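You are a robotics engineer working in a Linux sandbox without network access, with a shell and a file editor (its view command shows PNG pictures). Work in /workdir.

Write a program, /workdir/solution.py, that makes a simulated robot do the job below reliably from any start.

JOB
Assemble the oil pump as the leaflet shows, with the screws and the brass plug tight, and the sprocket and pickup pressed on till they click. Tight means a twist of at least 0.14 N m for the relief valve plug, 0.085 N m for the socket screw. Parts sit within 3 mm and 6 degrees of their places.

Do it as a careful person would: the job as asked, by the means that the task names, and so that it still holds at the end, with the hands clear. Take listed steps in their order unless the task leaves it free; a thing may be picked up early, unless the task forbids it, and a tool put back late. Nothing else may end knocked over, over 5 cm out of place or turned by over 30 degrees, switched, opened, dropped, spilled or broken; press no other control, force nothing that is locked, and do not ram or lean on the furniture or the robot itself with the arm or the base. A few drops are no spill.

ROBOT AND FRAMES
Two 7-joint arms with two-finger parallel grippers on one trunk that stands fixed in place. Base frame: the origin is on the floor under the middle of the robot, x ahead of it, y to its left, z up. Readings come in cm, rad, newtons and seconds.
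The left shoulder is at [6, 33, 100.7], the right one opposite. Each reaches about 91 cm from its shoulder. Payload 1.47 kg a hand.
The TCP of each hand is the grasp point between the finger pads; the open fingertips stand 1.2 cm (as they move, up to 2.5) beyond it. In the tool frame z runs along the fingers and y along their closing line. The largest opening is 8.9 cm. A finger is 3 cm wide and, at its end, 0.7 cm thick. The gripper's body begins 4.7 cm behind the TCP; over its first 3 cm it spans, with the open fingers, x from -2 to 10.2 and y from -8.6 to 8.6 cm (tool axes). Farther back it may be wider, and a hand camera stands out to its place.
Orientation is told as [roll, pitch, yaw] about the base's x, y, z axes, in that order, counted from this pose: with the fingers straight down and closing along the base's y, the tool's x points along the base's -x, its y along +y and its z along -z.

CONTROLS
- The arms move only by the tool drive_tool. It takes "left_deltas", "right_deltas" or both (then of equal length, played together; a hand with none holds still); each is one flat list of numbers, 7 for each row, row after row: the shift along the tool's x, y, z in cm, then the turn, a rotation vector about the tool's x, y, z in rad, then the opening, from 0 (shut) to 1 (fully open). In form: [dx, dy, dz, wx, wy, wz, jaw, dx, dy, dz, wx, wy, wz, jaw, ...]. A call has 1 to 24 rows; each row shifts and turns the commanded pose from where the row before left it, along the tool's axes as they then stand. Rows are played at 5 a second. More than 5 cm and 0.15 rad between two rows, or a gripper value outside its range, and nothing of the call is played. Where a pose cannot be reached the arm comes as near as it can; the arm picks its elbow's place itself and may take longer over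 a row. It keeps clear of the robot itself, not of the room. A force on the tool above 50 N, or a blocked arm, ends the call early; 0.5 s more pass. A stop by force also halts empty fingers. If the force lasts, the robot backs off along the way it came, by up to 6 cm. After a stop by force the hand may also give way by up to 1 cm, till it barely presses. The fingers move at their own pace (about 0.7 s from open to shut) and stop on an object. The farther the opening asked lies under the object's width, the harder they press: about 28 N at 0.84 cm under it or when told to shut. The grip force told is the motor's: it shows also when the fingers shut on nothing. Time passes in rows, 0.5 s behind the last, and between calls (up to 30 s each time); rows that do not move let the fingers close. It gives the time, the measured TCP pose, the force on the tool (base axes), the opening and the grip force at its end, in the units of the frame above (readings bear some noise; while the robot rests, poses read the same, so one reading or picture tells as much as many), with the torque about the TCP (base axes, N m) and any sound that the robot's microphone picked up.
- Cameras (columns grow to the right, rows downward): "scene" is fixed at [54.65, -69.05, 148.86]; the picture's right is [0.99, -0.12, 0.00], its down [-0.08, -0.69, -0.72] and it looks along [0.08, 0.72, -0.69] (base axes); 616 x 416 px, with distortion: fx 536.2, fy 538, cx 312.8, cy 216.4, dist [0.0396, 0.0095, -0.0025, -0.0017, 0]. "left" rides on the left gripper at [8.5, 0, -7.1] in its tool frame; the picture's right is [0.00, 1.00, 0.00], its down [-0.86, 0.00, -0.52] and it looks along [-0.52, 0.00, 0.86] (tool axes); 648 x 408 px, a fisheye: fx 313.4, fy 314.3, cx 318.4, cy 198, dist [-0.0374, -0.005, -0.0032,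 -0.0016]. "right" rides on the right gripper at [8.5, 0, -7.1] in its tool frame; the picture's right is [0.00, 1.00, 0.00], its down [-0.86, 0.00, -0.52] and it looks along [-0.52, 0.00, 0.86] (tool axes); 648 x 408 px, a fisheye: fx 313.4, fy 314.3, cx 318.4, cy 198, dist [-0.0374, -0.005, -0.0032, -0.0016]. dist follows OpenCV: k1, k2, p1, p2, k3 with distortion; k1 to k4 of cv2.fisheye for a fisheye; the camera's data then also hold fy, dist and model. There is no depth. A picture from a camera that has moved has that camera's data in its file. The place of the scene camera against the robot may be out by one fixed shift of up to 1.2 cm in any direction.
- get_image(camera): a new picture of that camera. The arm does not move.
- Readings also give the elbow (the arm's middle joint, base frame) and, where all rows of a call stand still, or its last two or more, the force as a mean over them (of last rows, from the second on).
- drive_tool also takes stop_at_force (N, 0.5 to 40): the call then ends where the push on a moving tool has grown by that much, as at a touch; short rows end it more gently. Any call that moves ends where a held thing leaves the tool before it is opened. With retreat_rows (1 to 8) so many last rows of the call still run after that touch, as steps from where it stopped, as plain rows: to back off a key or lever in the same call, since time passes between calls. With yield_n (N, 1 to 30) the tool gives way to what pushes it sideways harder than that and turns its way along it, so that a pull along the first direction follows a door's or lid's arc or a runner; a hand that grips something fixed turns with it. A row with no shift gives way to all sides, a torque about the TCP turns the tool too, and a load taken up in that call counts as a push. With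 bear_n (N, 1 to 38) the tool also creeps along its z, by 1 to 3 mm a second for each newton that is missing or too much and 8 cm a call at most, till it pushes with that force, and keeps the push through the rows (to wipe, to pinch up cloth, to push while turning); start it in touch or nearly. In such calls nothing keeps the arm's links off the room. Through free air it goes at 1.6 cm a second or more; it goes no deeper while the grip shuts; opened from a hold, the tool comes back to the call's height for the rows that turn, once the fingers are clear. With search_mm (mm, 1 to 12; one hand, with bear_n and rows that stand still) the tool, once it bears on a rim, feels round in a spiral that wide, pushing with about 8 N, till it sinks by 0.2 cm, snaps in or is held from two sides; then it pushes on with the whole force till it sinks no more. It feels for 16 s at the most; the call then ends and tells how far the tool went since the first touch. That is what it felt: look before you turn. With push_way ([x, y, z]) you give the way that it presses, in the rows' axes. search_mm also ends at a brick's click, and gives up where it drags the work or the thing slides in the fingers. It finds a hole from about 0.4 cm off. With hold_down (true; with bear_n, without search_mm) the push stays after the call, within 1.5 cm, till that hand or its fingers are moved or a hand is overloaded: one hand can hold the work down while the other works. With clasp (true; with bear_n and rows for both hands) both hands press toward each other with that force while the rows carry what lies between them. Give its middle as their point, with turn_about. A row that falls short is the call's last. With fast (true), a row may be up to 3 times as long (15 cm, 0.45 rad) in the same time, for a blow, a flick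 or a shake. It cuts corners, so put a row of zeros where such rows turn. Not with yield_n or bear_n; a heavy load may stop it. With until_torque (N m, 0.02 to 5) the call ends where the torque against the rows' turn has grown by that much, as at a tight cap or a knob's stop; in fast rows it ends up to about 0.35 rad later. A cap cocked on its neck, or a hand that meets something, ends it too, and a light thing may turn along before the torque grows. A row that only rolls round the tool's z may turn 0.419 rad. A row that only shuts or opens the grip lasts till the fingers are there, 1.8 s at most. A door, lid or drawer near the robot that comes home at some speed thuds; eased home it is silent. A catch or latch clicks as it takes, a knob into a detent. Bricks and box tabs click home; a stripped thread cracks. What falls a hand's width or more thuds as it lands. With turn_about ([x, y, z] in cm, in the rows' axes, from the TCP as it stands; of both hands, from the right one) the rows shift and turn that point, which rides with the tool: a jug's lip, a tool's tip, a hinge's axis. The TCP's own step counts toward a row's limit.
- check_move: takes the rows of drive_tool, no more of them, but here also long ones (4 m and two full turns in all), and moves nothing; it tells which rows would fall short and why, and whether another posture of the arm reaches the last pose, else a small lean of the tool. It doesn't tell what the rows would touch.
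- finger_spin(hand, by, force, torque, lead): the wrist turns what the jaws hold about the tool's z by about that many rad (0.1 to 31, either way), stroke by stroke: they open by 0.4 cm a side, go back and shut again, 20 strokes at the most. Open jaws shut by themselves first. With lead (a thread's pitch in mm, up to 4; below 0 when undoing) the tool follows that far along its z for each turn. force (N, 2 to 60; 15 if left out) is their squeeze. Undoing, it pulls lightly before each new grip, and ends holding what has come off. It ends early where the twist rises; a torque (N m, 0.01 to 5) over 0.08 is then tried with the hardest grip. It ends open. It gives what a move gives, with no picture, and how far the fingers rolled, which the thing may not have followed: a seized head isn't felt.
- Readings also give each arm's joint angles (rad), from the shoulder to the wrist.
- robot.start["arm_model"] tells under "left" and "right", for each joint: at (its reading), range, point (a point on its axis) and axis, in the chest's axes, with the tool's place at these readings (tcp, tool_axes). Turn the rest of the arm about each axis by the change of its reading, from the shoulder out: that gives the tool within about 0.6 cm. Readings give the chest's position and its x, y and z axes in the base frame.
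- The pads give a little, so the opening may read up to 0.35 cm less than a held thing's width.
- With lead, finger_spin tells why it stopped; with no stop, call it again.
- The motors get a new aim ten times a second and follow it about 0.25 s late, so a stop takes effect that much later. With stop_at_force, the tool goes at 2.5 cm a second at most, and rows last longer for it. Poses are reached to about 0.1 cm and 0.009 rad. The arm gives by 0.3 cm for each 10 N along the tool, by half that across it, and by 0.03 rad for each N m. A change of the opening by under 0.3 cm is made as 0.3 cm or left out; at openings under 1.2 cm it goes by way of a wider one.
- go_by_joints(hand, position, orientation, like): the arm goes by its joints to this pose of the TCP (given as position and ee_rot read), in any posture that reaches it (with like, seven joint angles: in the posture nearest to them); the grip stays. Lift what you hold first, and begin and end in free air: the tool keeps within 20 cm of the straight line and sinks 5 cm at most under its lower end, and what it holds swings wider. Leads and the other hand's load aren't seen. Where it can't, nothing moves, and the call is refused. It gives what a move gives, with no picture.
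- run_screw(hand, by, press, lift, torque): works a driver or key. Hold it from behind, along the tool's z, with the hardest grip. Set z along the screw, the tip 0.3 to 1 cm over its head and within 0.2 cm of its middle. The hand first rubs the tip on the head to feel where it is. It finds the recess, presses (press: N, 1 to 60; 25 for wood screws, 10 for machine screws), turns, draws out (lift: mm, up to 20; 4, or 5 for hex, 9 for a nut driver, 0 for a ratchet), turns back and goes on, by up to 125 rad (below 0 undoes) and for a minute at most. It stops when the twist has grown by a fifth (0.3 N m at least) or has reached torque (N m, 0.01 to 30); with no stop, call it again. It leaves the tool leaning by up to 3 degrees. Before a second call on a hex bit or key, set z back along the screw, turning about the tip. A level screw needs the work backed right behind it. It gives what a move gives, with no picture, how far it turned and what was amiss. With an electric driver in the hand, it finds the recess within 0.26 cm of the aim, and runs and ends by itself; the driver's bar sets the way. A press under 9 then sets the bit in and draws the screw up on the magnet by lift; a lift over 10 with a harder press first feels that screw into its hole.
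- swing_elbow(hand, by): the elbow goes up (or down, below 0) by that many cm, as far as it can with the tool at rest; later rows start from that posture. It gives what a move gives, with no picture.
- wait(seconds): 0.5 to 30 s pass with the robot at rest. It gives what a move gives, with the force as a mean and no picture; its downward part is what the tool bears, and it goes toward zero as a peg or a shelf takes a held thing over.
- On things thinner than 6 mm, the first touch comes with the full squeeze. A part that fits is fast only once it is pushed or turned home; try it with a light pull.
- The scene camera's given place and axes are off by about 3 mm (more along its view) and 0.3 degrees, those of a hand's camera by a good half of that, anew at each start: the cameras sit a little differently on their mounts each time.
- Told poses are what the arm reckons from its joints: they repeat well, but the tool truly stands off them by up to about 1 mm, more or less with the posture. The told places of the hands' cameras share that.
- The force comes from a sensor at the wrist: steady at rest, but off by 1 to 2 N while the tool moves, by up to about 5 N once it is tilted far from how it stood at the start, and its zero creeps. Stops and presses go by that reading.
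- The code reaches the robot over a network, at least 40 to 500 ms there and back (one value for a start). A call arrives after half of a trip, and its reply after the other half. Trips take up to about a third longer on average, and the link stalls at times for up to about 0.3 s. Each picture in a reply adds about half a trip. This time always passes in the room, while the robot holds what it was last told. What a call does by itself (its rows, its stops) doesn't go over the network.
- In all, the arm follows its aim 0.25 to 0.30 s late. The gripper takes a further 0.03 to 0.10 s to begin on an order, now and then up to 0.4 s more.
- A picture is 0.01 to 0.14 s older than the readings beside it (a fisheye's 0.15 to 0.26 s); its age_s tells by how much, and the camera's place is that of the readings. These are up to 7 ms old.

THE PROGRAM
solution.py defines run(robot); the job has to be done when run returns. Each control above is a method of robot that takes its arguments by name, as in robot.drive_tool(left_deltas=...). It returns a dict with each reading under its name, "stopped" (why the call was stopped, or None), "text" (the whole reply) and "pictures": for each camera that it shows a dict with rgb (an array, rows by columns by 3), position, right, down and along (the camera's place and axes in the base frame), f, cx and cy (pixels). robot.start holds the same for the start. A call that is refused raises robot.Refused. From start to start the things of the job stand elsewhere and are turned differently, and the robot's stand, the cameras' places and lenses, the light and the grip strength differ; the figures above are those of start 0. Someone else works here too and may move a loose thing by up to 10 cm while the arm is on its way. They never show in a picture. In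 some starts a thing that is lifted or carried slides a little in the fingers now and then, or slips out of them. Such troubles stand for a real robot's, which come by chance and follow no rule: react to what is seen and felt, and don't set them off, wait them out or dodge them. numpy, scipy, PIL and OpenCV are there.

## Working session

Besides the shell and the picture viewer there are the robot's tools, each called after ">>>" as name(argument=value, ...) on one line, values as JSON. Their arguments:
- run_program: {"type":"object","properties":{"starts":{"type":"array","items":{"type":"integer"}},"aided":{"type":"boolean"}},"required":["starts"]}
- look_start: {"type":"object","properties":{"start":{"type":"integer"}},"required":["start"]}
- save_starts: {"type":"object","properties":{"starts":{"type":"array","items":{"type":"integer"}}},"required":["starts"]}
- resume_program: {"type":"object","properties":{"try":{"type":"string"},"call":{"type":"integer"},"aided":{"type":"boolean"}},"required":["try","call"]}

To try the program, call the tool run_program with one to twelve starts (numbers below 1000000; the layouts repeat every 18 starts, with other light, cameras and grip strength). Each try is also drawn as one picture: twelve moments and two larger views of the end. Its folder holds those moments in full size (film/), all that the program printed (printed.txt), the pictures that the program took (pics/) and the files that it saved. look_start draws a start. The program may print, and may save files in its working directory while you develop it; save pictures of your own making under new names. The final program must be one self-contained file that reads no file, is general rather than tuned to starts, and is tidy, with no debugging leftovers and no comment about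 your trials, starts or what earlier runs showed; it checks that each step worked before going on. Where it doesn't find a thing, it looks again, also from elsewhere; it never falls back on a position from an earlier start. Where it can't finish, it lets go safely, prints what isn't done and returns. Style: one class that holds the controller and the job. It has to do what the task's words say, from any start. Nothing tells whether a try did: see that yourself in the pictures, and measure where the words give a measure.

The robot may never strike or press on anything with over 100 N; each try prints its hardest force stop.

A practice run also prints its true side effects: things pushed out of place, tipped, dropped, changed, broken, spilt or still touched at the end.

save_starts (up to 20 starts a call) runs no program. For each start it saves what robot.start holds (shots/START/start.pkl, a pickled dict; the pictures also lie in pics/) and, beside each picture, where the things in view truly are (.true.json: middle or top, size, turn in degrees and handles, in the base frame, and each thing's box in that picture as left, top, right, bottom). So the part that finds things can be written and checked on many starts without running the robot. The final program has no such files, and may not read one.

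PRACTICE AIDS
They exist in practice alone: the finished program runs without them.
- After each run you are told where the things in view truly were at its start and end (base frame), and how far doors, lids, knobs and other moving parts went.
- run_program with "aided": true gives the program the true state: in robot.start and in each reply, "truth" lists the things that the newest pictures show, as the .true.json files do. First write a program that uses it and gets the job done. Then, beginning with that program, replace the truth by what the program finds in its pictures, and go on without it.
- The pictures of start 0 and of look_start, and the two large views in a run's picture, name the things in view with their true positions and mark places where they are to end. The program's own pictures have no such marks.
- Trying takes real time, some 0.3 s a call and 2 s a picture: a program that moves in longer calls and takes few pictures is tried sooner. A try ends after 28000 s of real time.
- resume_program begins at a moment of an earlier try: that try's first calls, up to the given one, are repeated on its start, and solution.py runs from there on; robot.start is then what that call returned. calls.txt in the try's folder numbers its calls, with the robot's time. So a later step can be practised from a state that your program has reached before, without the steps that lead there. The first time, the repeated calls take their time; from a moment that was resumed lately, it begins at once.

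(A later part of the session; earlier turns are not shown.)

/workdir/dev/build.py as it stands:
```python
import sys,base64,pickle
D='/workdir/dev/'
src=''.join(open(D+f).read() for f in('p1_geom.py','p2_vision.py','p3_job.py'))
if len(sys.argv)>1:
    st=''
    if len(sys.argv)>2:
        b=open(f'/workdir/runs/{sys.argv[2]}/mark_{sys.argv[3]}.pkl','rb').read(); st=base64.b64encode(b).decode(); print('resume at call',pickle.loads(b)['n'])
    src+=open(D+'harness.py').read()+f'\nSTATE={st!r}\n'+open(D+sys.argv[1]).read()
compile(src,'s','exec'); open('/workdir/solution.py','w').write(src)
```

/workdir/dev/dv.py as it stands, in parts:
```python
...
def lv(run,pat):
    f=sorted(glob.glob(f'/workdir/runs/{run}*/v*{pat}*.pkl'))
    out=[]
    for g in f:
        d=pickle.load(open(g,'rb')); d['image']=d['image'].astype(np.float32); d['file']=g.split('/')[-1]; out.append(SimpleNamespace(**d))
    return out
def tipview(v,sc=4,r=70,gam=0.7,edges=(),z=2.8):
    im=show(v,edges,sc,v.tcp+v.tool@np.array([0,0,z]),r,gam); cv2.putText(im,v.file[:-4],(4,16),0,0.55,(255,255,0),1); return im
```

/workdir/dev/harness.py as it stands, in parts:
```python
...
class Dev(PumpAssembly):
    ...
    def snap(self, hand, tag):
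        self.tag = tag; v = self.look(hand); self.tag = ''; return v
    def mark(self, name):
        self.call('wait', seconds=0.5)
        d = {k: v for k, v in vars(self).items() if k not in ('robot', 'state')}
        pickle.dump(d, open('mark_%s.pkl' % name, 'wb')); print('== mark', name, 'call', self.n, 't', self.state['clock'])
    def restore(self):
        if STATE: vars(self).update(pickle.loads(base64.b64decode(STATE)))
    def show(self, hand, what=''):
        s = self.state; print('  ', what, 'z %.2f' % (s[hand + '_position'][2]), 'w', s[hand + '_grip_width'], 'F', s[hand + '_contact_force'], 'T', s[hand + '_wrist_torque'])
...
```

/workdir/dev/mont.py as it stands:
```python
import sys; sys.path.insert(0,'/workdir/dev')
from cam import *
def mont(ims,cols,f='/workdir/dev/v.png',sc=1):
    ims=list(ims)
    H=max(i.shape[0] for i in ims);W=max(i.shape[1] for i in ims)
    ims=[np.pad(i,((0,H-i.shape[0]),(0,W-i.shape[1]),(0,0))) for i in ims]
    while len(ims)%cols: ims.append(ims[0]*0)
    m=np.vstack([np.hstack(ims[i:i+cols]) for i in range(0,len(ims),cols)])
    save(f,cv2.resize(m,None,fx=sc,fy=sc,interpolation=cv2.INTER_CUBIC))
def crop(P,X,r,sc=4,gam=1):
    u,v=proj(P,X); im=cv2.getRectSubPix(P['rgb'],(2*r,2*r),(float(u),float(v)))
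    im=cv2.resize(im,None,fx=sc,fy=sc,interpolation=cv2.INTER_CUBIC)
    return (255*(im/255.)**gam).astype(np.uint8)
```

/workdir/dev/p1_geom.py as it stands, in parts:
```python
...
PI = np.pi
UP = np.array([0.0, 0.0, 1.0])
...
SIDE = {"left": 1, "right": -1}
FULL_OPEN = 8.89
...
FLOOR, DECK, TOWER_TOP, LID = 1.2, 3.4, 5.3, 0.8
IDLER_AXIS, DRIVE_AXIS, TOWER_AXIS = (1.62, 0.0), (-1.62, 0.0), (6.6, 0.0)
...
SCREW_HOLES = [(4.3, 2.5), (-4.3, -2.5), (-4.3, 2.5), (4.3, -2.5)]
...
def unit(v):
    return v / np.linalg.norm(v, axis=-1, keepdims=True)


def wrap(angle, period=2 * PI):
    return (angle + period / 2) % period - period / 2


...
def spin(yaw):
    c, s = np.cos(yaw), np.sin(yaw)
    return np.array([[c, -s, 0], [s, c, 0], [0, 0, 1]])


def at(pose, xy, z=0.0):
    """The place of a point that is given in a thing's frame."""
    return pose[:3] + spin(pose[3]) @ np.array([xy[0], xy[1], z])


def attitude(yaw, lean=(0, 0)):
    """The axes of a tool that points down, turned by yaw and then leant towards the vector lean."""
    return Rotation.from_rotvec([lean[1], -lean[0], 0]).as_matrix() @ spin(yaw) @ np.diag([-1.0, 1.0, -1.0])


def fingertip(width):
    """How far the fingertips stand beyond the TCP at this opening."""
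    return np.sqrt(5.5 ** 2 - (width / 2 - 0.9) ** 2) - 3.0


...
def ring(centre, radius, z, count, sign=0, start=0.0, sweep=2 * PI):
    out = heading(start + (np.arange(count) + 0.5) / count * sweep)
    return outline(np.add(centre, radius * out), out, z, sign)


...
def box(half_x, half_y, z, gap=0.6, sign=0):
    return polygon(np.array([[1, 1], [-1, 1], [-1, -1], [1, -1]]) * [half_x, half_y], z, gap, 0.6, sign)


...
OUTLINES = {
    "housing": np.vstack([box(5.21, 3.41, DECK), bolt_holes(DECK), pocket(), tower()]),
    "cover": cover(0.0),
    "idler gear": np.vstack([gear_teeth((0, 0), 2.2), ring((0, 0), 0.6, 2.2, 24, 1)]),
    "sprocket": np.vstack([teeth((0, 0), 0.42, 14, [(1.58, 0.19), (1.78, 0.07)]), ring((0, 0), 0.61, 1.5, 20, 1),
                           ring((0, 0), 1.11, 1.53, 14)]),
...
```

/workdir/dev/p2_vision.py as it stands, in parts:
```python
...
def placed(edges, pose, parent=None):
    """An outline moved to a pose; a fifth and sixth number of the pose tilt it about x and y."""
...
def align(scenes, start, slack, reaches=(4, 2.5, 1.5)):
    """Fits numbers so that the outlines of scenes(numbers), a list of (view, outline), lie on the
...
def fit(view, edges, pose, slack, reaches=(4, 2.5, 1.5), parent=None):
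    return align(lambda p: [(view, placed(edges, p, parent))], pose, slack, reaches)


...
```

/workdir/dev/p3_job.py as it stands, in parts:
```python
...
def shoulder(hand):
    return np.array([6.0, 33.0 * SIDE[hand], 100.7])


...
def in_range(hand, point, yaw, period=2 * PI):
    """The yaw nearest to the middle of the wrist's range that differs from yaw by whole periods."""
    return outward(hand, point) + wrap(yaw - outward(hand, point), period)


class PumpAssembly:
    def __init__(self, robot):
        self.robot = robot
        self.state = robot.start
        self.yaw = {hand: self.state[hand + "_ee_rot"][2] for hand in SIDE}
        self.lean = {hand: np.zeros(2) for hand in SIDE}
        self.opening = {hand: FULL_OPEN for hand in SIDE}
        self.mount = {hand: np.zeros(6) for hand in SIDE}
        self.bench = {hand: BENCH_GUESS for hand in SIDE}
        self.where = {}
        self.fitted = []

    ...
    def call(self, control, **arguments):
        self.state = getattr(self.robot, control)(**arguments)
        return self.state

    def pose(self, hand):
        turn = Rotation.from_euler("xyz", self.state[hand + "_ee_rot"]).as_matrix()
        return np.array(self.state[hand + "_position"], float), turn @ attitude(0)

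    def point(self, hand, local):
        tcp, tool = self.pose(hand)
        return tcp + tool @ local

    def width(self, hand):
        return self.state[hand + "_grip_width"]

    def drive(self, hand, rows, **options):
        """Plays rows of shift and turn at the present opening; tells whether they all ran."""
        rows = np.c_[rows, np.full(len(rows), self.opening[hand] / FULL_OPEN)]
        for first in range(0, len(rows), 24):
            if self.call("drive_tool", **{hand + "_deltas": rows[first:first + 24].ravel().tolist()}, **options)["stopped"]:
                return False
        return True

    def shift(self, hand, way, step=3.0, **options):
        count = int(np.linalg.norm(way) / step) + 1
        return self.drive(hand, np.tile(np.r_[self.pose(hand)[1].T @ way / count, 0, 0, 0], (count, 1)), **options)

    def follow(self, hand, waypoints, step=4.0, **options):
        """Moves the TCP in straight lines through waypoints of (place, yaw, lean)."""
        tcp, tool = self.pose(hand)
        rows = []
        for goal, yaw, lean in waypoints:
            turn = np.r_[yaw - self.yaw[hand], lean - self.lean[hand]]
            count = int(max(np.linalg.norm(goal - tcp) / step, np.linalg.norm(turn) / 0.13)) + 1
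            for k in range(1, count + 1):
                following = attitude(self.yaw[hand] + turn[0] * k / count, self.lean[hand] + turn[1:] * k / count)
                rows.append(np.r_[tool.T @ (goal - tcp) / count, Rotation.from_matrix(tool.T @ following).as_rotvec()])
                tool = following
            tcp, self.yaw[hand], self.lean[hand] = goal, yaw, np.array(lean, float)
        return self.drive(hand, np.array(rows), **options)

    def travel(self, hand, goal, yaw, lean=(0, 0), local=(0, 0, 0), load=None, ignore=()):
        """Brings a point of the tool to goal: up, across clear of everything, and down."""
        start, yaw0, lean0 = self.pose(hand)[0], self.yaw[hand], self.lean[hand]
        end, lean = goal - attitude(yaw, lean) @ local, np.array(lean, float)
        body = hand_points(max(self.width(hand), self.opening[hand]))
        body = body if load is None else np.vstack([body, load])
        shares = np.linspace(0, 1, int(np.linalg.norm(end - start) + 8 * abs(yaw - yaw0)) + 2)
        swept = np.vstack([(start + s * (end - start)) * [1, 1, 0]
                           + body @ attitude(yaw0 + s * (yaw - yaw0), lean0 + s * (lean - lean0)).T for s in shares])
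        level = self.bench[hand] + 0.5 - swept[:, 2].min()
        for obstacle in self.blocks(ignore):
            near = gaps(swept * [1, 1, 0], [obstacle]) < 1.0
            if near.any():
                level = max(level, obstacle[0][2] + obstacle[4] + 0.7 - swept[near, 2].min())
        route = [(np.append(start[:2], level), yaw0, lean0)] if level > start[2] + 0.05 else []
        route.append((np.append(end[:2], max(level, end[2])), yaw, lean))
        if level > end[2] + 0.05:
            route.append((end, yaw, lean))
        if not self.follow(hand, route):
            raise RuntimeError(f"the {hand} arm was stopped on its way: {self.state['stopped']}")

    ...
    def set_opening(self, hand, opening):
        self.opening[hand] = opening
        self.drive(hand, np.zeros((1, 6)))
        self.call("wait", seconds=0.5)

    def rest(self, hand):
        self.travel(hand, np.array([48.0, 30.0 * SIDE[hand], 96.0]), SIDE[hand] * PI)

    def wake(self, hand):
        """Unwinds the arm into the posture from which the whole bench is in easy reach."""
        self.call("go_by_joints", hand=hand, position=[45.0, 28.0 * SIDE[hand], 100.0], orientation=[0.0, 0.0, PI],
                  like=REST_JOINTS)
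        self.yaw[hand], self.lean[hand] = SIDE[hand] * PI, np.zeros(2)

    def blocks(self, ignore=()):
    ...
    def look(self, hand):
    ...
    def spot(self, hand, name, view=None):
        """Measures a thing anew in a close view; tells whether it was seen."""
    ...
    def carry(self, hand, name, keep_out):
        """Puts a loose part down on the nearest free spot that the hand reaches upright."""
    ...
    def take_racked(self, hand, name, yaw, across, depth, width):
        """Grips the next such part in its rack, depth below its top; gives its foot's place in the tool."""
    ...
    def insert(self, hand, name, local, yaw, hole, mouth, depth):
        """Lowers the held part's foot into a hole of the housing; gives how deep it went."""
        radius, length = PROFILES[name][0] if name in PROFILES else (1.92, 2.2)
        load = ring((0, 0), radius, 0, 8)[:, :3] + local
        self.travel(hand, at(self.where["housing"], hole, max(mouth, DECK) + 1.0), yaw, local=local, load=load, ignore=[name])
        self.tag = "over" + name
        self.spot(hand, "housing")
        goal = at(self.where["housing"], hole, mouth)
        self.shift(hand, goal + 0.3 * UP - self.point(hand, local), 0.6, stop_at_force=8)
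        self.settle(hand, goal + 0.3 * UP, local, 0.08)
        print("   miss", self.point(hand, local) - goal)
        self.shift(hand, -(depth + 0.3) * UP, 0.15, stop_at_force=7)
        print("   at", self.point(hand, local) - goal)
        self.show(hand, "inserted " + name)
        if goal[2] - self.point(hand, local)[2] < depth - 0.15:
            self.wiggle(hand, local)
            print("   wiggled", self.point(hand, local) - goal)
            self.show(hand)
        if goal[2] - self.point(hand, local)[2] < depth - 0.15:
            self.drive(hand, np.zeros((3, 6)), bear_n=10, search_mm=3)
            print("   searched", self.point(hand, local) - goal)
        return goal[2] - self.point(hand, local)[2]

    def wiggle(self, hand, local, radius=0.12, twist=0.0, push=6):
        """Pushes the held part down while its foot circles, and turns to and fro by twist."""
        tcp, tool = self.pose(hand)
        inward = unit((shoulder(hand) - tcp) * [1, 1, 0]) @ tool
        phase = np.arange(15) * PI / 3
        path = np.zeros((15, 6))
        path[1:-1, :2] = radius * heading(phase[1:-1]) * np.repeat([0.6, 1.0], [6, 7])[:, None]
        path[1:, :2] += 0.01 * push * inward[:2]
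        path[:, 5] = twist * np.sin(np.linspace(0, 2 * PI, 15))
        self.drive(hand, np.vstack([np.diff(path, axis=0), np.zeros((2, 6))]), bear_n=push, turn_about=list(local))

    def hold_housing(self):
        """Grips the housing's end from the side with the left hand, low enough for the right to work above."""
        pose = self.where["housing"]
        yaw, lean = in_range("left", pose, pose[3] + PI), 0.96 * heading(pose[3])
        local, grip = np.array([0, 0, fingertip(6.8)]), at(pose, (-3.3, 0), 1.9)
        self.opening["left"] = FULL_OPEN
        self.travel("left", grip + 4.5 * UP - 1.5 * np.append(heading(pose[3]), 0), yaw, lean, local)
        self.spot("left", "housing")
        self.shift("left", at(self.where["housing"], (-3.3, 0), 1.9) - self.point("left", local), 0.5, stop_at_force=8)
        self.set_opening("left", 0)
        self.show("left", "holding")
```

```bash
cd /workdir/dev
python3 - <<'E'
s=open('p3_job.py').read()
s=s.replace('''class PumpAssembly:''','''def stance(hand, tcp, tool):
    """The yaw and lean that give these axes of the tool."""
    lean = tool[:2, 2] / np.sinc(np.arccos(np.clip(-tool[2, 2], -1, 1)) / PI)
    forward = -(attitude(0, -lean) @ attitude(0) @ tool)[:, 0]
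    return in_range(hand, tcp, np.arctan2(forward[1], forward[0])), lean


class PumpAssembly:''')
s=s.replace('''        self.yaw = {hand: self.state[hand + "_ee_rot"][2] for hand in SIDE}
        self.lean = {hand: np.zeros(2) for hand in SIDE}
''','')
old=s[s.index("        tcp, tool = self.pose(hand)\n        rows = []"):s.index("        return self.drive(hand, np.array(rows), **options)")]
s=s.replace(old,'''        tcp, tool = self.pose(hand)
        rows, angles = [], np.hstack(stance(hand, tcp, tool))
        for goal, yaw, lean in waypoints:
            turn = np.r_[yaw, lean] - angles
            count = int(max(np.linalg.norm(goal - tcp) / step, np.linalg.norm(turn) / 0.13)) + 1
            for _ in range(count):
                angles = angles + turn / count
                following = attitude(angles[0], angles[1:])
                rows.append(np.r_[tool.T @ (goal - tcp) / count, Rotation.from_matrix(tool.T @ following).as_rotvec()])
                tool = following
            tcp = goal
''')
s=s.replace("start, yaw0, lean0 = self.pose(hand)[0], self.yaw[hand], self.lean[hand]","start, (yaw0, lean0) = self.pose(hand)[0], stance(hand, *self.pose(hand))")
s=s.replace("        self.yaw[hand], self.lean[hand] = SIDE[hand] * PI, np.zeros(2)\n","")
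old=s[s.index("    def wiggle("):s.index("    def hold_housing")]
s=s.replace(old,'''    def force(self, hand):
        return np.array(self.state.get(hand + "_mean force", self.state[hand + "_contact_force"]))

    def press(self, hand, local, limit, floor):
        """Pushes a point of the tool straight down, step by step, till the height floor, a click or the
        force limit. The arm's give is made up for, so that the push stays plumb. Tells whether it clicked."""
        tcp, tool = self.pose(hand)
        inward, start = unit((shoulder(hand) - tcp) * [1, 1, 0]), tcp + tool @ local
        asked, clicked = np.zeros(6), False
        for _ in range(30):
            force = self.force(hand)
            print("      press", self.point(hand, local) - [start[0], start[1], floor], force, self.state[hand + "_ee_rot"])
            if clicked or force[2] > limit - 0.5 or self.point(hand, local)[2] < floor:
                break
            down = np.clip(0.07 * (limit - force[2]), 0.08, 0.2 + 0.01 * force[2])
            way = down * (0.36 * (force[2] > 1) * inward - UP) + 0.025 * force * [1, 1, 0] * (force[2] > 1)
            row = np.r_[way @ tool, Rotation.from_matrix(self.pose(hand)[1].T @ tool).as_rotvec()]
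            self.drive(hand, np.vstack([row, np.zeros((2, 6))]), turn_about=list(local))
            asked += row
            clicked = "click" in self.state.get("heard", "")
        back = np.r_[(self.point(hand, local) - start) @ tool, 0, 0, 0] - asked
        self.drive(hand, np.tile(back / 4, (4, 1)), turn_about=list(local))
        return clicked

    def hand_frame(self, hand):
        tcp, tool = self.pose(hand)
        return tcp, tool @ attitude(0)

''')
s=s.replace('''        if goal[2] - self.point(hand, local)[2] < depth - 0.15:
            self.wiggle(hand, local)
            print("   wiggled", self.point(hand, local) - goal)
            self.show(hand)
''','')
open('p3_job.py','w').write(s)
E
cat > t.py <<'E'
exec(''.join(open(f).read() for f in('p1_geom.py','p2_vision.py','p3_job.py')))
for y,l in ((2.0,(0.3,-0.5)),(4.5,(0,0)),(1.2,(0,-0.96))):
    print(stance('left',np.array([60,0,80.]),attitude(y,np.array(l))))
E
python3 t.py
cat > e4.py <<'E'
def run(robot):
    j=Dev(robot)
    j.restore()
    h='right'
    j.call('finger_spin',hand=h,by=3,force=15,torque=0.3,lead=2.0); j.show(h); j.opening[h]=3.6; j.snap(h,'tight')
    j.shift(h,4*UP); j.fitted.append('plug'); j.rest(h)
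    h='left'
    j.set_opening(h,FULL_OPEN); j.shift(h,7*UP); j.mark('plug')
    j.carry(h,'cover',[]); j.mark('covernear')
    p=j.where['cover']; yaw=in_range(h,p,p[3]+PI); l=np.array([0,0,fingertip(2.2)])
    j.opening[h]=5; j.travel(h,at(p,DRIVE_AXIS,4.5),yaw,local=l); j.tag='precover'; j.spot(h,'cover'); p=j.where['cover']
    j.set_opening(h,3.2); j.follow(h,[(at(p,DRIVE_AXIS,1.1+l[2]),in_range(h,p,p[3]+PI),np.zeros(2))],step=0.5,stop_at_force=8)
    tcp,U=j.hand_frame(h); held=np.r_[(p[:3]-tcp)@U,wrap(p[3]-stance(h,*j.pose(h))[0]),0,0]
    j.set_opening(h,0); j.show(h,'grip'); j.shift(h,3*UP,0.6); j.show(h,'lifted')
    v=j.snap(h,'heldcover'); print(held)
    held,share=fit(v,OUTLINES['cover'],held,[.3,.1,.2,.1,.02,.05],parent=j.hand_frame(h)); print(held,share)
    j.mark('heldcover')
    def aim(z,dx=0):
        H=j.where['housing']; R=spin(H[3])@(Rotation.from_rotvec([held[4],held[5],0]).as_matrix()@spin(held[3])).T
        tcp=at(H,(dx,0),z)-R@held[:3]
        return (tcp,)+stance(h,tcp,R@attitude(0))
    load=placed(box(5.2,3.4,0),held)[:,:3]@attitude(0)
    H=j.where['housing']
    j.travel(h,*aim(8.3,-9),load=load,ignore=['cover']); j.tag='overcover'; j.spot(h,'housing')
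    held,share=fit(j.look(h),OUTLINES['cover'],held,[.3,.1,.2,.1,.02,.05],parent=j.hand_frame(h)); print(held,share)
    j.follow(h,[aim(8.3)]); j.follow(h,[aim(7.7)]); j.snap(h,'above')
    l=attitude(0)@(held[:3]+spin(held[3])@np.r_[DRIVE_AXIS,0])
    def rel(): return j.point(h,l)-at(j.where['housing'],DRIVE_AXIS,DECK)
    print(rel()); j.mark('abovecover')
    for k in range(3):
        j.shift(h,-rel()[2]*UP,0.15,stop_at_force=4); print(rel()); j.show(h); j.snap(h,'down')
        if rel()[2]<0.15: break
        j.press(h,l,10,j.where['housing'][2]+DECK); print(rel())
    j.set_opening(h,3.2); j.shift(h,5*UP); j.snap(h,'donecover'); j.fitted.append('cover'); j.mark('cover')
E
python3 build.py e4.py 015_start4 snug
```

```text
(np.float64(2.0), array([ 0.3, -0.5]))
(np.float64(4.5), array([0., 0.]))
(np.float64(1.2000000000000002), array([ 0.  , -0.96]))
resume at call 316
```

>>> resume_program(try="015_start4", call=316)

```text
start 4: the program ran to its end; ended at 651 s after 84 calls; force stops 0; side effects: none; picture: runs/017_start4/film.png
truly, at the start (base frame, cm): pump housing middle [74.3, -2.7, 76.7], turned -114.0 degrees; dowel pin middle [59.0, 23.0, 75.9], turned -90.0 degrees; dowel pin middle [59.0, 19.0, 75.9], turned -90.0 degrees; idler spindle middle [59.0, 14.5, 76.2], turned -90.0 degrees; idler gear middle [64.7, 5.0, 75.1], turned -96.0 degrees; drive gear middle [64.0, 14.5, 78.2], turned -90.0 degrees; relief plunger middle [64.0, 22.9, 75.6], turned -84.0 degrees; relief spring middle [64.0, 19.0, 75.8], turned -90.0 degrees; pump cover middle [77.3, 24.7, 75.3], turned -75.0 degrees; socket screw middle [58.9, -18.1, 75.8], turned -90.0 degrees; socket screw middle [58.9, -21.7, 75.8], turned -90.0 degrees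; socket screw middle [58.9, -25.3, 75.8], turned -90.0 degrees; socket screw middle [58.9, -28.9, 75.8], turned -90.0 degrees; relief valve plug middle [63.9, -18.7, 75.8], turned -90.0 degrees; drive sprocket middle [64.3, -3.2, 74.8], turned -121.0 degrees; oil pickup middle [63.9, -23.9, 77.9], turned -90.0 degrees
truly, at the end (base frame, cm): pump housing middle [60.0, -2.2, 76.7], turned -91.0 degrees; dowel pin middle [60.2, 3.6, 78.0], turned -88.0 degrees; dowel pin middle [60.0, -5.2, 77.9], turned -82.0 degrees; drive gear middle [60.1, 0.8, 77.9], turned -73.0 degrees; pump cover middle [60.1, -0.8, 78.7], turned -91.0 degrees; socket screw middle [58.9, -18.1, 75.8], turned -90.0 degrees; socket screw middle [58.9, -21.7, 75.8], turned -90.0 degrees; socket screw middle [58.9, -25.3, 75.8], turned -90.0 degrees; socket screw middle [58.9, -28.9, 75.8], turned -90.0 degrees; relief valve plug middle [59.9, -7.4, 79.7], turned -150.0 degrees; drive sprocket middle [62.5, -12.4, 74.8], turned -121.0 degrees; oil pickup middle [63.9, -23.9, 77.9], turned -90.0 degrees; pump leaflet middle [101.6, 4.1, 87.3], turned -100.0 degrees
  -3.667  3.146 -0.002 -0.001] 0.5714285714285714
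== mark heldcover call 352 t 601.3
spot housing 1.0 [60.276 -0.711 74.003  4.695] 0.65
[-1.592  0.019 -3.642  3.144 -0.009  0.001] 0.6160714285714286
[ 0.036 -0.01   4.305]
== mark abovecover call 362 t 610.0
   [363 612s] drive_tool stopped in row 5 (left hand): touch 
[-0.004 -0.01   3.915]
    z 84.96 w 2.39 F [-0.4, -0.2, -0.8] T [0.08, -0.04, 0.02]
      press [0.    0.    3.945] [-0.31 -0.21 -0.9 ] [0.005, 0.0, 1.548]
      press [ 0.02  -0.01   3.705] [-0.57 -0.23 -0.17] [0.005, 0.0, 1.548]
      press [ 0.    -0.02   3.545] [-0.43 -0.17 -1.07] [0.005, 0.0, 1.548]
      press [0.    0.    3.335] [-0.44 -0.26 -1.01] [0.005, 0.0, 1.548]
      press [-0.01  -0.01   3.175] [-0.55 -0.09 -0.88] [0.005, 0.0, 1.548]
      press [ 0.    -0.03   3.025] [-0.43 -0.24 -0.79] [0.005, 0.0, 1.548]
      press [-0.03   0.     2.805] [-0.33 -0.31 -0.8 ] [0.005, 0.0, 1.548]
      press [0.01  0.    2.595] [-0.61 -0.3  -0.85] [0.005, 0.0, 1.548]
      press [ 0.01  -0.01   2.415] [-0.78 -0.4  -0.83] [0.005, 0.0, 1.548]
      press [0.    0.    2.195] [-0.7  -0.34 -1.19] [0.005, 0.0, 1.548]
      press [0.02  0.01  2.025] [-0.86 -0.18 -1.14] [0.005, 0.0, 1.548]
      press [0.03  0.    1.855] [-0.56 -0.23 -0.98] [0.005, 0.0, 1.548]
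      press [-0.006 -0.008  1.635] [-0.65 -0.16 -0.41] [0.012, 0.005, 1.55]
      press [-0.027  0.003  1.575] [-1.28  0.6   1.67] [0.007, 0.002, 1.55]
      press [-0.037  0.047  1.454] [ 1.27 -0.15  2.51] [-0.004, -0.002, 1.552]
      press [-0.227  0.089  0.905] [ 2.68 -0.85  0.14] [0.007, -0.005, 1.545]
      press [-0.227  0.105  0.775] [ 2.11 -0.79 -0.11] [0.007, -0.004, 1.545]
      press [-0.265  0.086  0.545] [ 0.54 -0.77 -1.08] [0.009, 0.004, 1.55]
      press [-0.216  0.063  0.415] [-2.46  0.25 -0.07] [0.012, 0.002, 1.548]
      press [-0.174  0.09   0.244] [-1.5  -0.34 -0.73] [-0.002, -0.003, 1.548]
      press [-0.203  0.09   0.094] [-0.86 -0.26  0.07] [0.003, 0.0, 1.548]
      press [-0.203  0.073  0.054] [-2.03  0.58  3.15] [0.003, 0.002, 1.548]
      press [-0.203  0.065  0.054] [-1.96  0.35  5.87] [0.003, 0.004, 1.548]
      press [-0.199  0.072  0.054] [-1.55  0.87  9.22] [0.002, 0.002, 1.548]
      press [-0.199  0.072  0.054] [ 0.57 -0.85  8.33] [0.002, 0.002, 1.548]
      press [-0.207  0.08   0.045] [-1.32  0.17 11.36] [0.007, 0.0, 1.548]
[-0.213  0.063  0.055]
[-0.213  0.053  0.055]
    z 81.10 w 2.39 F [-0.7, 0.1, 1.2] T [0.1, -0.13, 0.0]
== mark cover call 400 t 650.8
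```

```bash
cd /workdir/dev && cut -c1-220 ../runs/017_start4/printed.txt | head -32; cat > t.py <<'E'
from dv import *
vs=[v for v in lv('017','')]
mont([tipview(v,1,200,z=1) for v in vs],4)
E
python3 t.py
```

```text
   [317 555s] finger_spin the twist at the wrist rose to the torque asked for {'fingers rolled': 0.192, 'strokes': 2}
    z 81.94 w 3.59 F [-0.4, 0.1, 0.3] T [0.0, -0.06, 0.01]
== mark plug call 325 t 565.5
spot cover 1.0 [78.038 24.021 73.643  4.952] 0.03
spot cover 11.0 [73.985 19.532 74.146  5.041] 0.96
plan cover 79.0 [-0. -0.] 1.6
took cover 2.39 [-0.2, -0.1, 0.4]
spot cover 1.0 [74.01  19.434 74.039  5.039] 0.94
== mark covernear call 340 t 588.2
spot cover 1.0 [74.021 19.434 74.058  5.038] 0.91
   grip z 77.70 w 2.39 F [-0.1, -0.7, 0.5] T [0.03, 0.04, 0.02]
   lifted z 80.67 w 2.39 F [-0.6, -0.4, -1.5] T [0.09, -0.07, 0.01]
[-1.608  0.028 -3.626  3.139  0.     0.   ]
[-1.594 -0.01  -3.667  3.146 -0.002 -0.001] 0.5714285714285714
== mark heldcover call 352 t 601.3
spot housing 1.0 [60.276 -0.711 74.003  4.695] 0.65
[-1.592  0.019 -3.642  3.144 -0.009  0.001] 0.6160714285714286
[ 0.036 -0.01   4.305]
== mark abovecover call 362 t 610.0
   [363 612s] drive_tool stopped in row 5 (left hand): touch 
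[-0.004 -0.01   3.915]
    z 84.96 w 2.39 F [-0.4, -0.2, -0.8] T [0.08, -0.04, 0.02]
      press [0.    0.    3.945] [-0.31 -0.21 -0.9 ] [0.005, 0.0, 1.548]
      press [ 0.02  -0.01   3.705] [-0.57 -0.23 -0.17] [0.005, 0.0, 1.548]
      press [ 0.    -0.02   3.545] [-0.43 -0.17 -1.07] [0.005, 0.0, 1.548]
      press [0.    0.    3.335] [-0.44 -0.26 -1.01] [0.005, 0.0, 1.548]
      press [-0.01  -0.01   3.175] [-0.55 -0.09 -0.88] [0.005, 0.0, 1.548]
      press [ 0.    -0.03   3.025] [-0.43 -0.24 -0.79] [0.005, 0.0, 1.548]
      press [-0.03   0.     2.805] [-0.33 -0.31 -0.8 ] [0.005, 0.0, 1.548]
      press [0.01  0.    2.595] [-0.61 -0.3  -0.85] [0.005, 0.0, 1.548]
      press [ 0.01  -0.01   2.415] [-0.78 -0.4  -0.83] [0.005, 0.0, 1.548]
      press [0.    0.    2.195] [-0.7  -0.34 -1.19] [0.005, 0.0, 1.548]
```

View /workdir/dev/v.png

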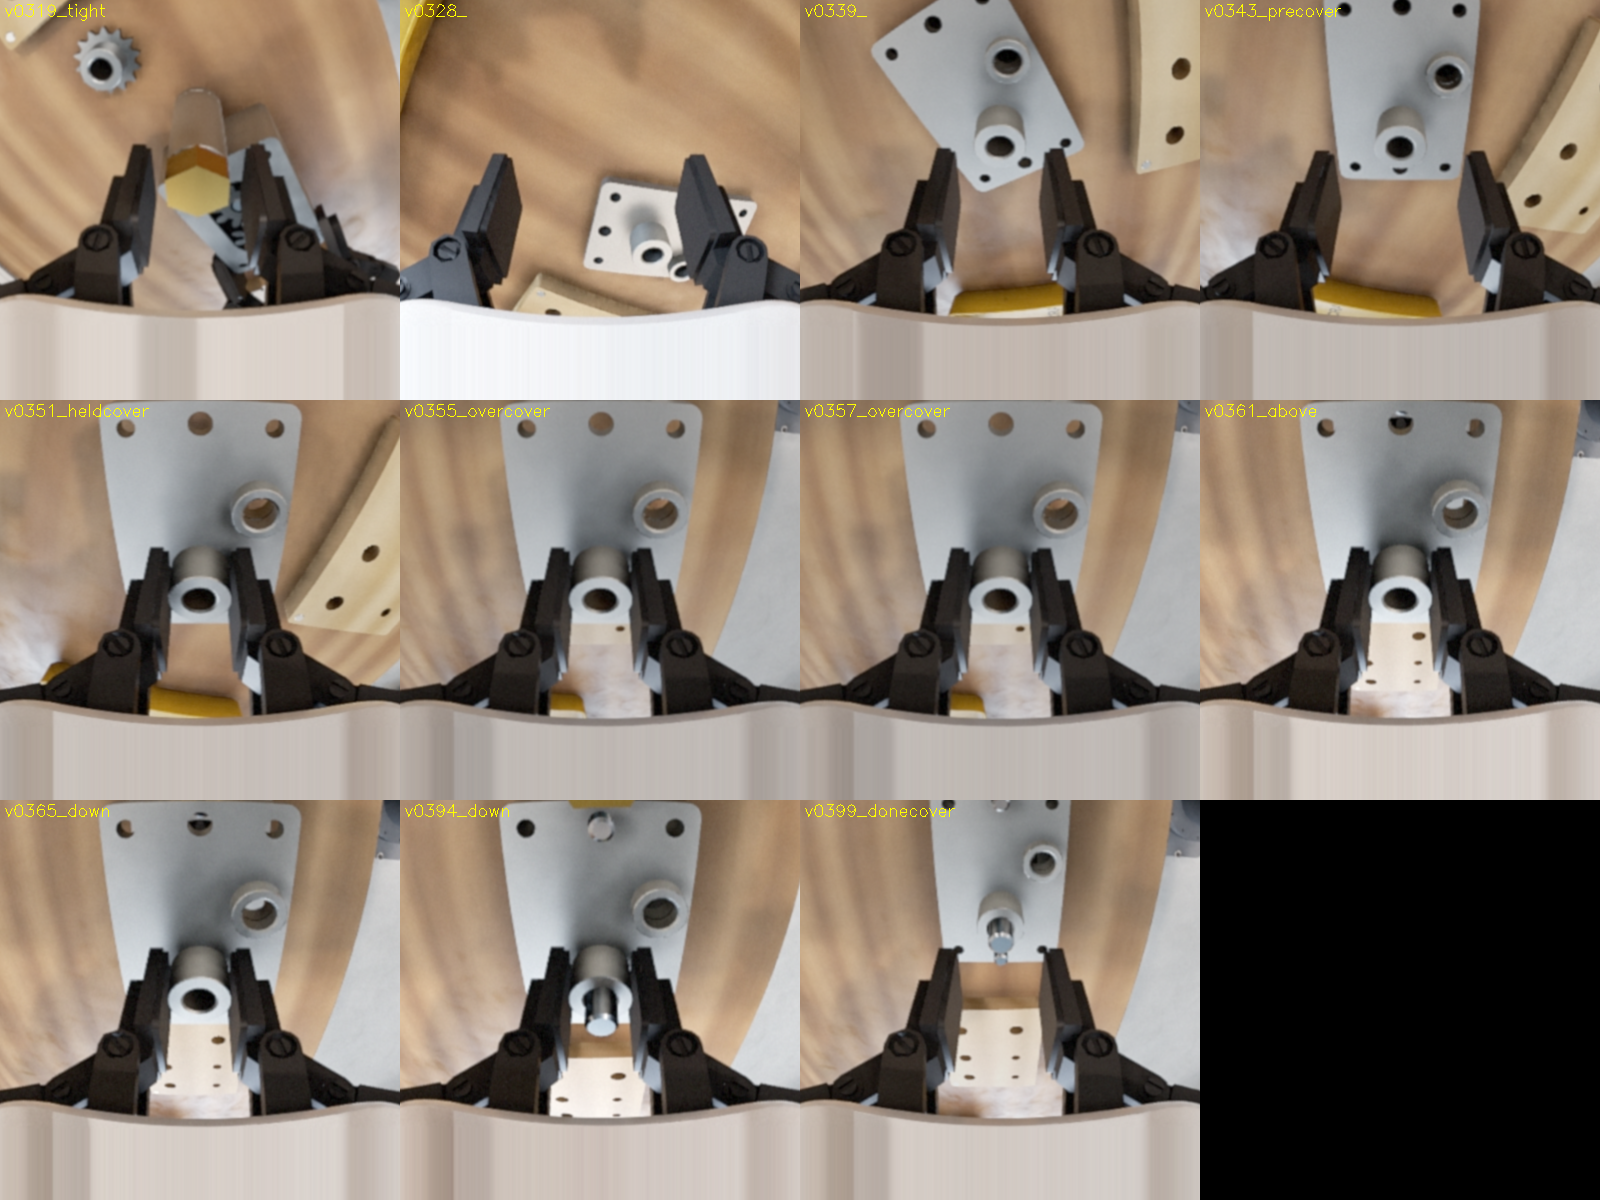

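```bash
cd /workdir/dev && cat > t.py <<'E'
from dv import *
vs=lv('017','0339')+lv('017','0343')+lv('017','0328')
def model(x):
    return np.vstack([box(x[0],x[1],LID,0.4)]+[ring((a*x[2],b*x[3]),x[4],LID,16,1) for a in(1,-1) for b in(1,-1)]+[ring((a*x[5],0),x[6],LID,16,1) for a in(1,-1)]
      +[ring((x[7],0),x[8],x[9],20,1),ring((x[7],0),x[10],x[9],20),ring(x[11:13],x[13],x[14],20,1),ring(x[11:13],x[15],x[14],20)])
x0=[5.21,3.41,4.3,2.5,0.295,4.4,0.39,-1.62,0.6,2.63,1.15,1.4,-2.1,0.6,1.53,1.0]
p=[74.015,19.434,74.05,5.038]
x,sh=align(lambda x:[(v,placed(model(x[4:20]),x[:4] if i<2 else np.r_[x[20:22],x[2],x[22]])) for i,v in enumerate(vs)],np.r_[p,x0,73.985,19.532,5.041],[.3,.3,.1,.1]+[.03,.03,.01,.01,.1,.01,.1,.05,.1,.2,.2,.2,.2,.1,.2,.2]+[.3,.3,.1],(4,3,2,1.5,1.5))
print(x,sh)
mont([show(v,[placed(model(x[4:20]),x[:4])],3,at(x[:4],(0,0),1),130) for v in vs[:2]],2)
E
python3 t.py
cat > e5.py <<'E'
def run(robot):
    j=Dev(robot)
    j.restore()
    j.rest('left'); h='right'
    def Y(): return in_range(h,j.where['housing'],j.where['housing'][3]+PI/2*-1)
    for k,hole in enumerate(SCREW_HOLES):
        l=j.take_racked(h,'screw',-PI,-0.8*np.sign(hole[1]),0.55,1.0)
        j.insert(h,'screw',l,Y(),hole,DECK+LID,0.85); j.snap(h,'in')
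        j.set_opening(h,1.5); j.shift(h,3.5*UP); j.fitted.append('screw'); j.snap(h,'donescrew')
    j.mark('screws')
    j.opening[h]=5
    K=j.where['key block']
    for yaw,z in ((-PI,13),(-PI/2,13),(-1.5*PI,13)):
        j.travel(h,at(K,(0,0),z),yaw,local=np.array([0,0,2.4])); j.tag='key'; j.spot(h,'key block')
    j.mark('overkey')
E
python3 build.py e5.py 017_start4 cover
```

```text
[74.014 19.454 74.012  5.038  5.23   3.419  4.31   2.506  0.308  4.408  0.395 -1.608  0.619  2.642  1.178  1.436 -2.104  0.612  1.561  0.988 73.909 19.469
  5.041] 0.8857566765578635
resume at call 400
```

View /workdir/dev/v.png

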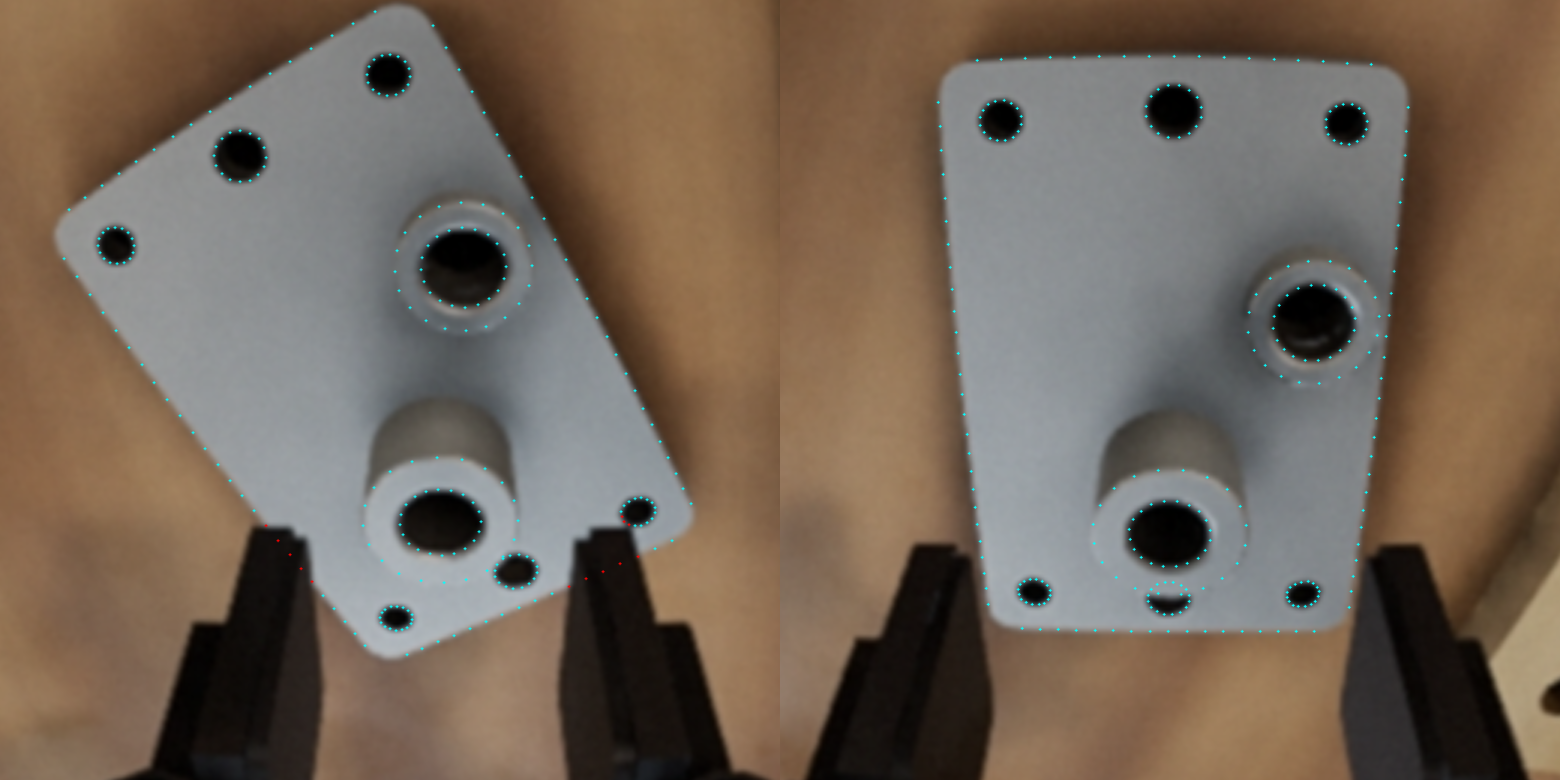

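>>> resume_program(try="017_start4", call=400)

```text
start 4: the program ran to its end; ended at 780 s after 115 calls; force stops 0; side effects: none; picture: runs/018_start4/film.png
truly, at the start (base frame, cm): pump housing middle [74.3, -2.7, 76.7], turned -114.0 degrees; dowel pin middle [59.0, 23.0, 75.9], turned -90.0 degrees; dowel pin middle [59.0, 19.0, 75.9], turned -90.0 degrees; idler spindle middle [59.0, 14.5, 76.2], turned -90.0 degrees; idler gear middle [64.7, 5.0, 75.1], turned -96.0 degrees; drive gear middle [64.0, 14.5, 78.2], turned -90.0 degrees; relief plunger middle [64.0, 22.9, 75.6], turned -84.0 degrees; relief spring middle [64.0, 19.0, 75.8], turned -90.0 degrees; pump cover middle [77.3, 24.7, 75.3], turned -75.0 degrees; socket screw middle [58.9, -18.1, 75.8], turned -90.0 degrees; socket screw middle [58.9, -21.7, 75.8], turned -90.0 degrees; socket screw middle [58.9, -25.3, 75.8], turned -90.0 degrees; socket screw middle [58.9, -28.9, 75.8], turned -90.0 degrees; relief valve plug middle [63.9, -18.7, 75.8], turned -90.0 degrees; drive sprocket middle [64.3, -3.2, 74.8], turned -121.0 degrees; oil pickup middle [63.9, -23.9, 77.9], turned -90.0 degrees
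truly, at the end (base frame, cm): pump housing middle [60.0, -2.3, 76.7], turned -91.0 degrees; dowel pin middle [60.1, 3.5, 78.0], turned -88.0 degrees; dowel pin middle [59.9, -5.3, 77.9], turned -82.0 degrees; idler spindle middle [60.0, -2.5, 75.8], turned -90.0 degrees; idler gear middle [60.0, -2.5, 76.3], turned 126.0 degrees; drive gear middle [60.0, 0.7, 77.9], turned -73.0 degrees; pump cover middle [60.0, -0.9, 78.7], turned -91.0 degrees; socket screw middle [62.4, -5.3, 78.3], turned -89.0 degrees; socket screw middle [57.6, 3.5, 78.3], turned -91.0 degrees; socket screw middle [62.6, 3.3, 78.3], turned -87.0 degrees; socket screw middle [57.4, -5.2, 78.3], turned -90.0 degrees; relief valve plug middle [59.9, -7.5, 79.7], turned -150.0 degrees; drive sprocket middle [62.5, -12.4, 74.8], turned -121.0 degrees; oil pickup middle [63.9, -23.9, 77.9], turned -90.0 degrees; t-handle hex key middle [75.6, -26.4, 79.7], turned -90.0 degrees; yellow scrap tray middle [72.5, 45.5, 75.5], turned -90.0 degrees
spot screw rack 1.0 [ 61.485 -23.439  73.973   0.   ] 0.79
   gripped screw[-0.808 -0.     4.098] z 78.79 w 1.01 F [0.1, -0.1, 0.4] T [0.03, 0.01, 0.01]
spot housing 1.0 [60.025 -0.738 73.993  4.689] 0.76
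   miss [-0.008  0.018  0.226]
   at [ 0.002  0.018 -0.884]
   inserted screw z 81.41 w 1.01 F [0.1, 0.3, 0.1] T [0.04, -0.03, 0.0]
spot screw rack 1.0 [ 61.495 -23.444  73.991  -0.001] 0.93
   gripped screw[ 0.768 -0.     4.161] z 78.86 w 0.92 F [-0.2, 0.3, 0.5] T [-0.03, -0.04, 0.0]
spot housing 1.0 [60.02  -0.758 73.962  4.687] 0.77
   miss [0.018 0.054 0.287]
   at [-0.03   0.044 -0.904]
   inserted screw z 81.42 w 0.84 F [0.2, 0.1, -0.6] T [-0.02, 0.04, 0.01]
spot screw rack 1.0 [ 61.505 -23.452  73.949   0.001] 0.99
   gripped screw[-0.822 -0.     4.109] z 78.76 w 1.01 F [-0.1, 0.0, 0.3] T [0.01, -0.01, 0.0]
spot housing 1.0 [60.019 -0.737 73.989  4.688] 0.68
   miss [-0.001 -0.023  0.3  ]
   at [-0.021 -0.003 -0.85 ]
   inserted screw z 81.45 w 1.01 F [0.1, 0.2, 0.4] T [0.03, -0.01, 0.0]
spot screw rack 1.0 [ 61.514 -23.46   73.979  -0.   ] 1.0
   gripped screw[0.748 0.    4.168] z 78.86 w 0.92 F [0.1, 0.1, 0.6] T [0.01, 0.01, 0.0]
spot housing 1.0 [59.992 -0.763 73.931  4.689] 0.58
   miss [0.038 0.003 0.222]
   at [-0.006 -0.055 -0.929]
   inserted screw z 81.37 w 0.84 F [0.0, -0.1, -0.4] T [0.03, 0.04, -0.01]
== mark screws call 504 t 763.0
spot key block 1.0 [ 75.548 -26.446  74.069   0.002] 0.75
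spot key block 1.0 [ 75.495 -25.313  74.08   -0.001] 0.65
spot key block 1.0 [ 75.513 -26.506  74.094  -0.001] 0.87
== mark overkey call 515 t 779.6
```

```bash
cd /workdir/dev && cut -c1-220 ../runs/018_start4/printed.txt | head -20; cat > t.py <<'E'
from dv import *
vs=[v for v in lv('018','')]
mont([tipview(v,2,100) for v in vs if 'pre' not in v.file and 'over' not in v.file][-12:],4)
E
python3 t.py
```

```text
spot screw rack 1.0 [ 61.485 -23.439  73.973   0.   ] 0.79
   gripped screw[-0.808 -0.     4.098] z 78.79 w 1.01 F [0.1, -0.1, 0.4] T [0.03, 0.01, 0.01]
spot housing 1.0 [60.025 -0.738 73.993  4.689] 0.76
   miss [-0.008  0.018  0.226]
   at [ 0.002  0.018 -0.884]
   inserted screw z 81.41 w 1.01 F [0.1, 0.3, 0.1] T [0.04, -0.03, 0.0]
spot screw rack 1.0 [ 61.495 -23.444  73.991  -0.001] 0.93
   gripped screw[ 0.768 -0.     4.161] z 78.86 w 0.92 F [-0.2, 0.3, 0.5] T [-0.03, -0.04, 0.0]
spot housing 1.0 [60.02  -0.758 73.962  4.687] 0.77
   miss [0.018 0.054 0.287]
   at [-0.03   0.044 -0.904]
   inserted screw z 81.42 w 0.84 F [0.2, 0.1, -0.6] T [-0.02, 0.04, 0.01]
spot screw rack 1.0 [ 61.505 -23.452  73.949   0.001] 0.99
   gripped screw[-0.822 -0.     4.109] z 78.76 w 1.01 F [-0.1, 0.0, 0.3] T [0.01, -0.01, 0.0]
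spot housing 1.0 [60.019 -0.737 73.989  4.688] 0.68
   miss [-0.001 -0.023  0.3  ]
   at [-0.021 -0.003 -0.85 ]
   inserted screw z 81.45 w 1.01 F [0.1, 0.2, 0.4] T [0.03, -0.01, 0.0]
spot screw rack 1.0 [ 61.514 -23.46   73.979  -0.   ] 1.0
   gripped screw[0.748 0.    4.168] z 78.86 w 0.92 F [0.1, 0.1, 0.6] T [0.01, 0.01, 0.0]
```

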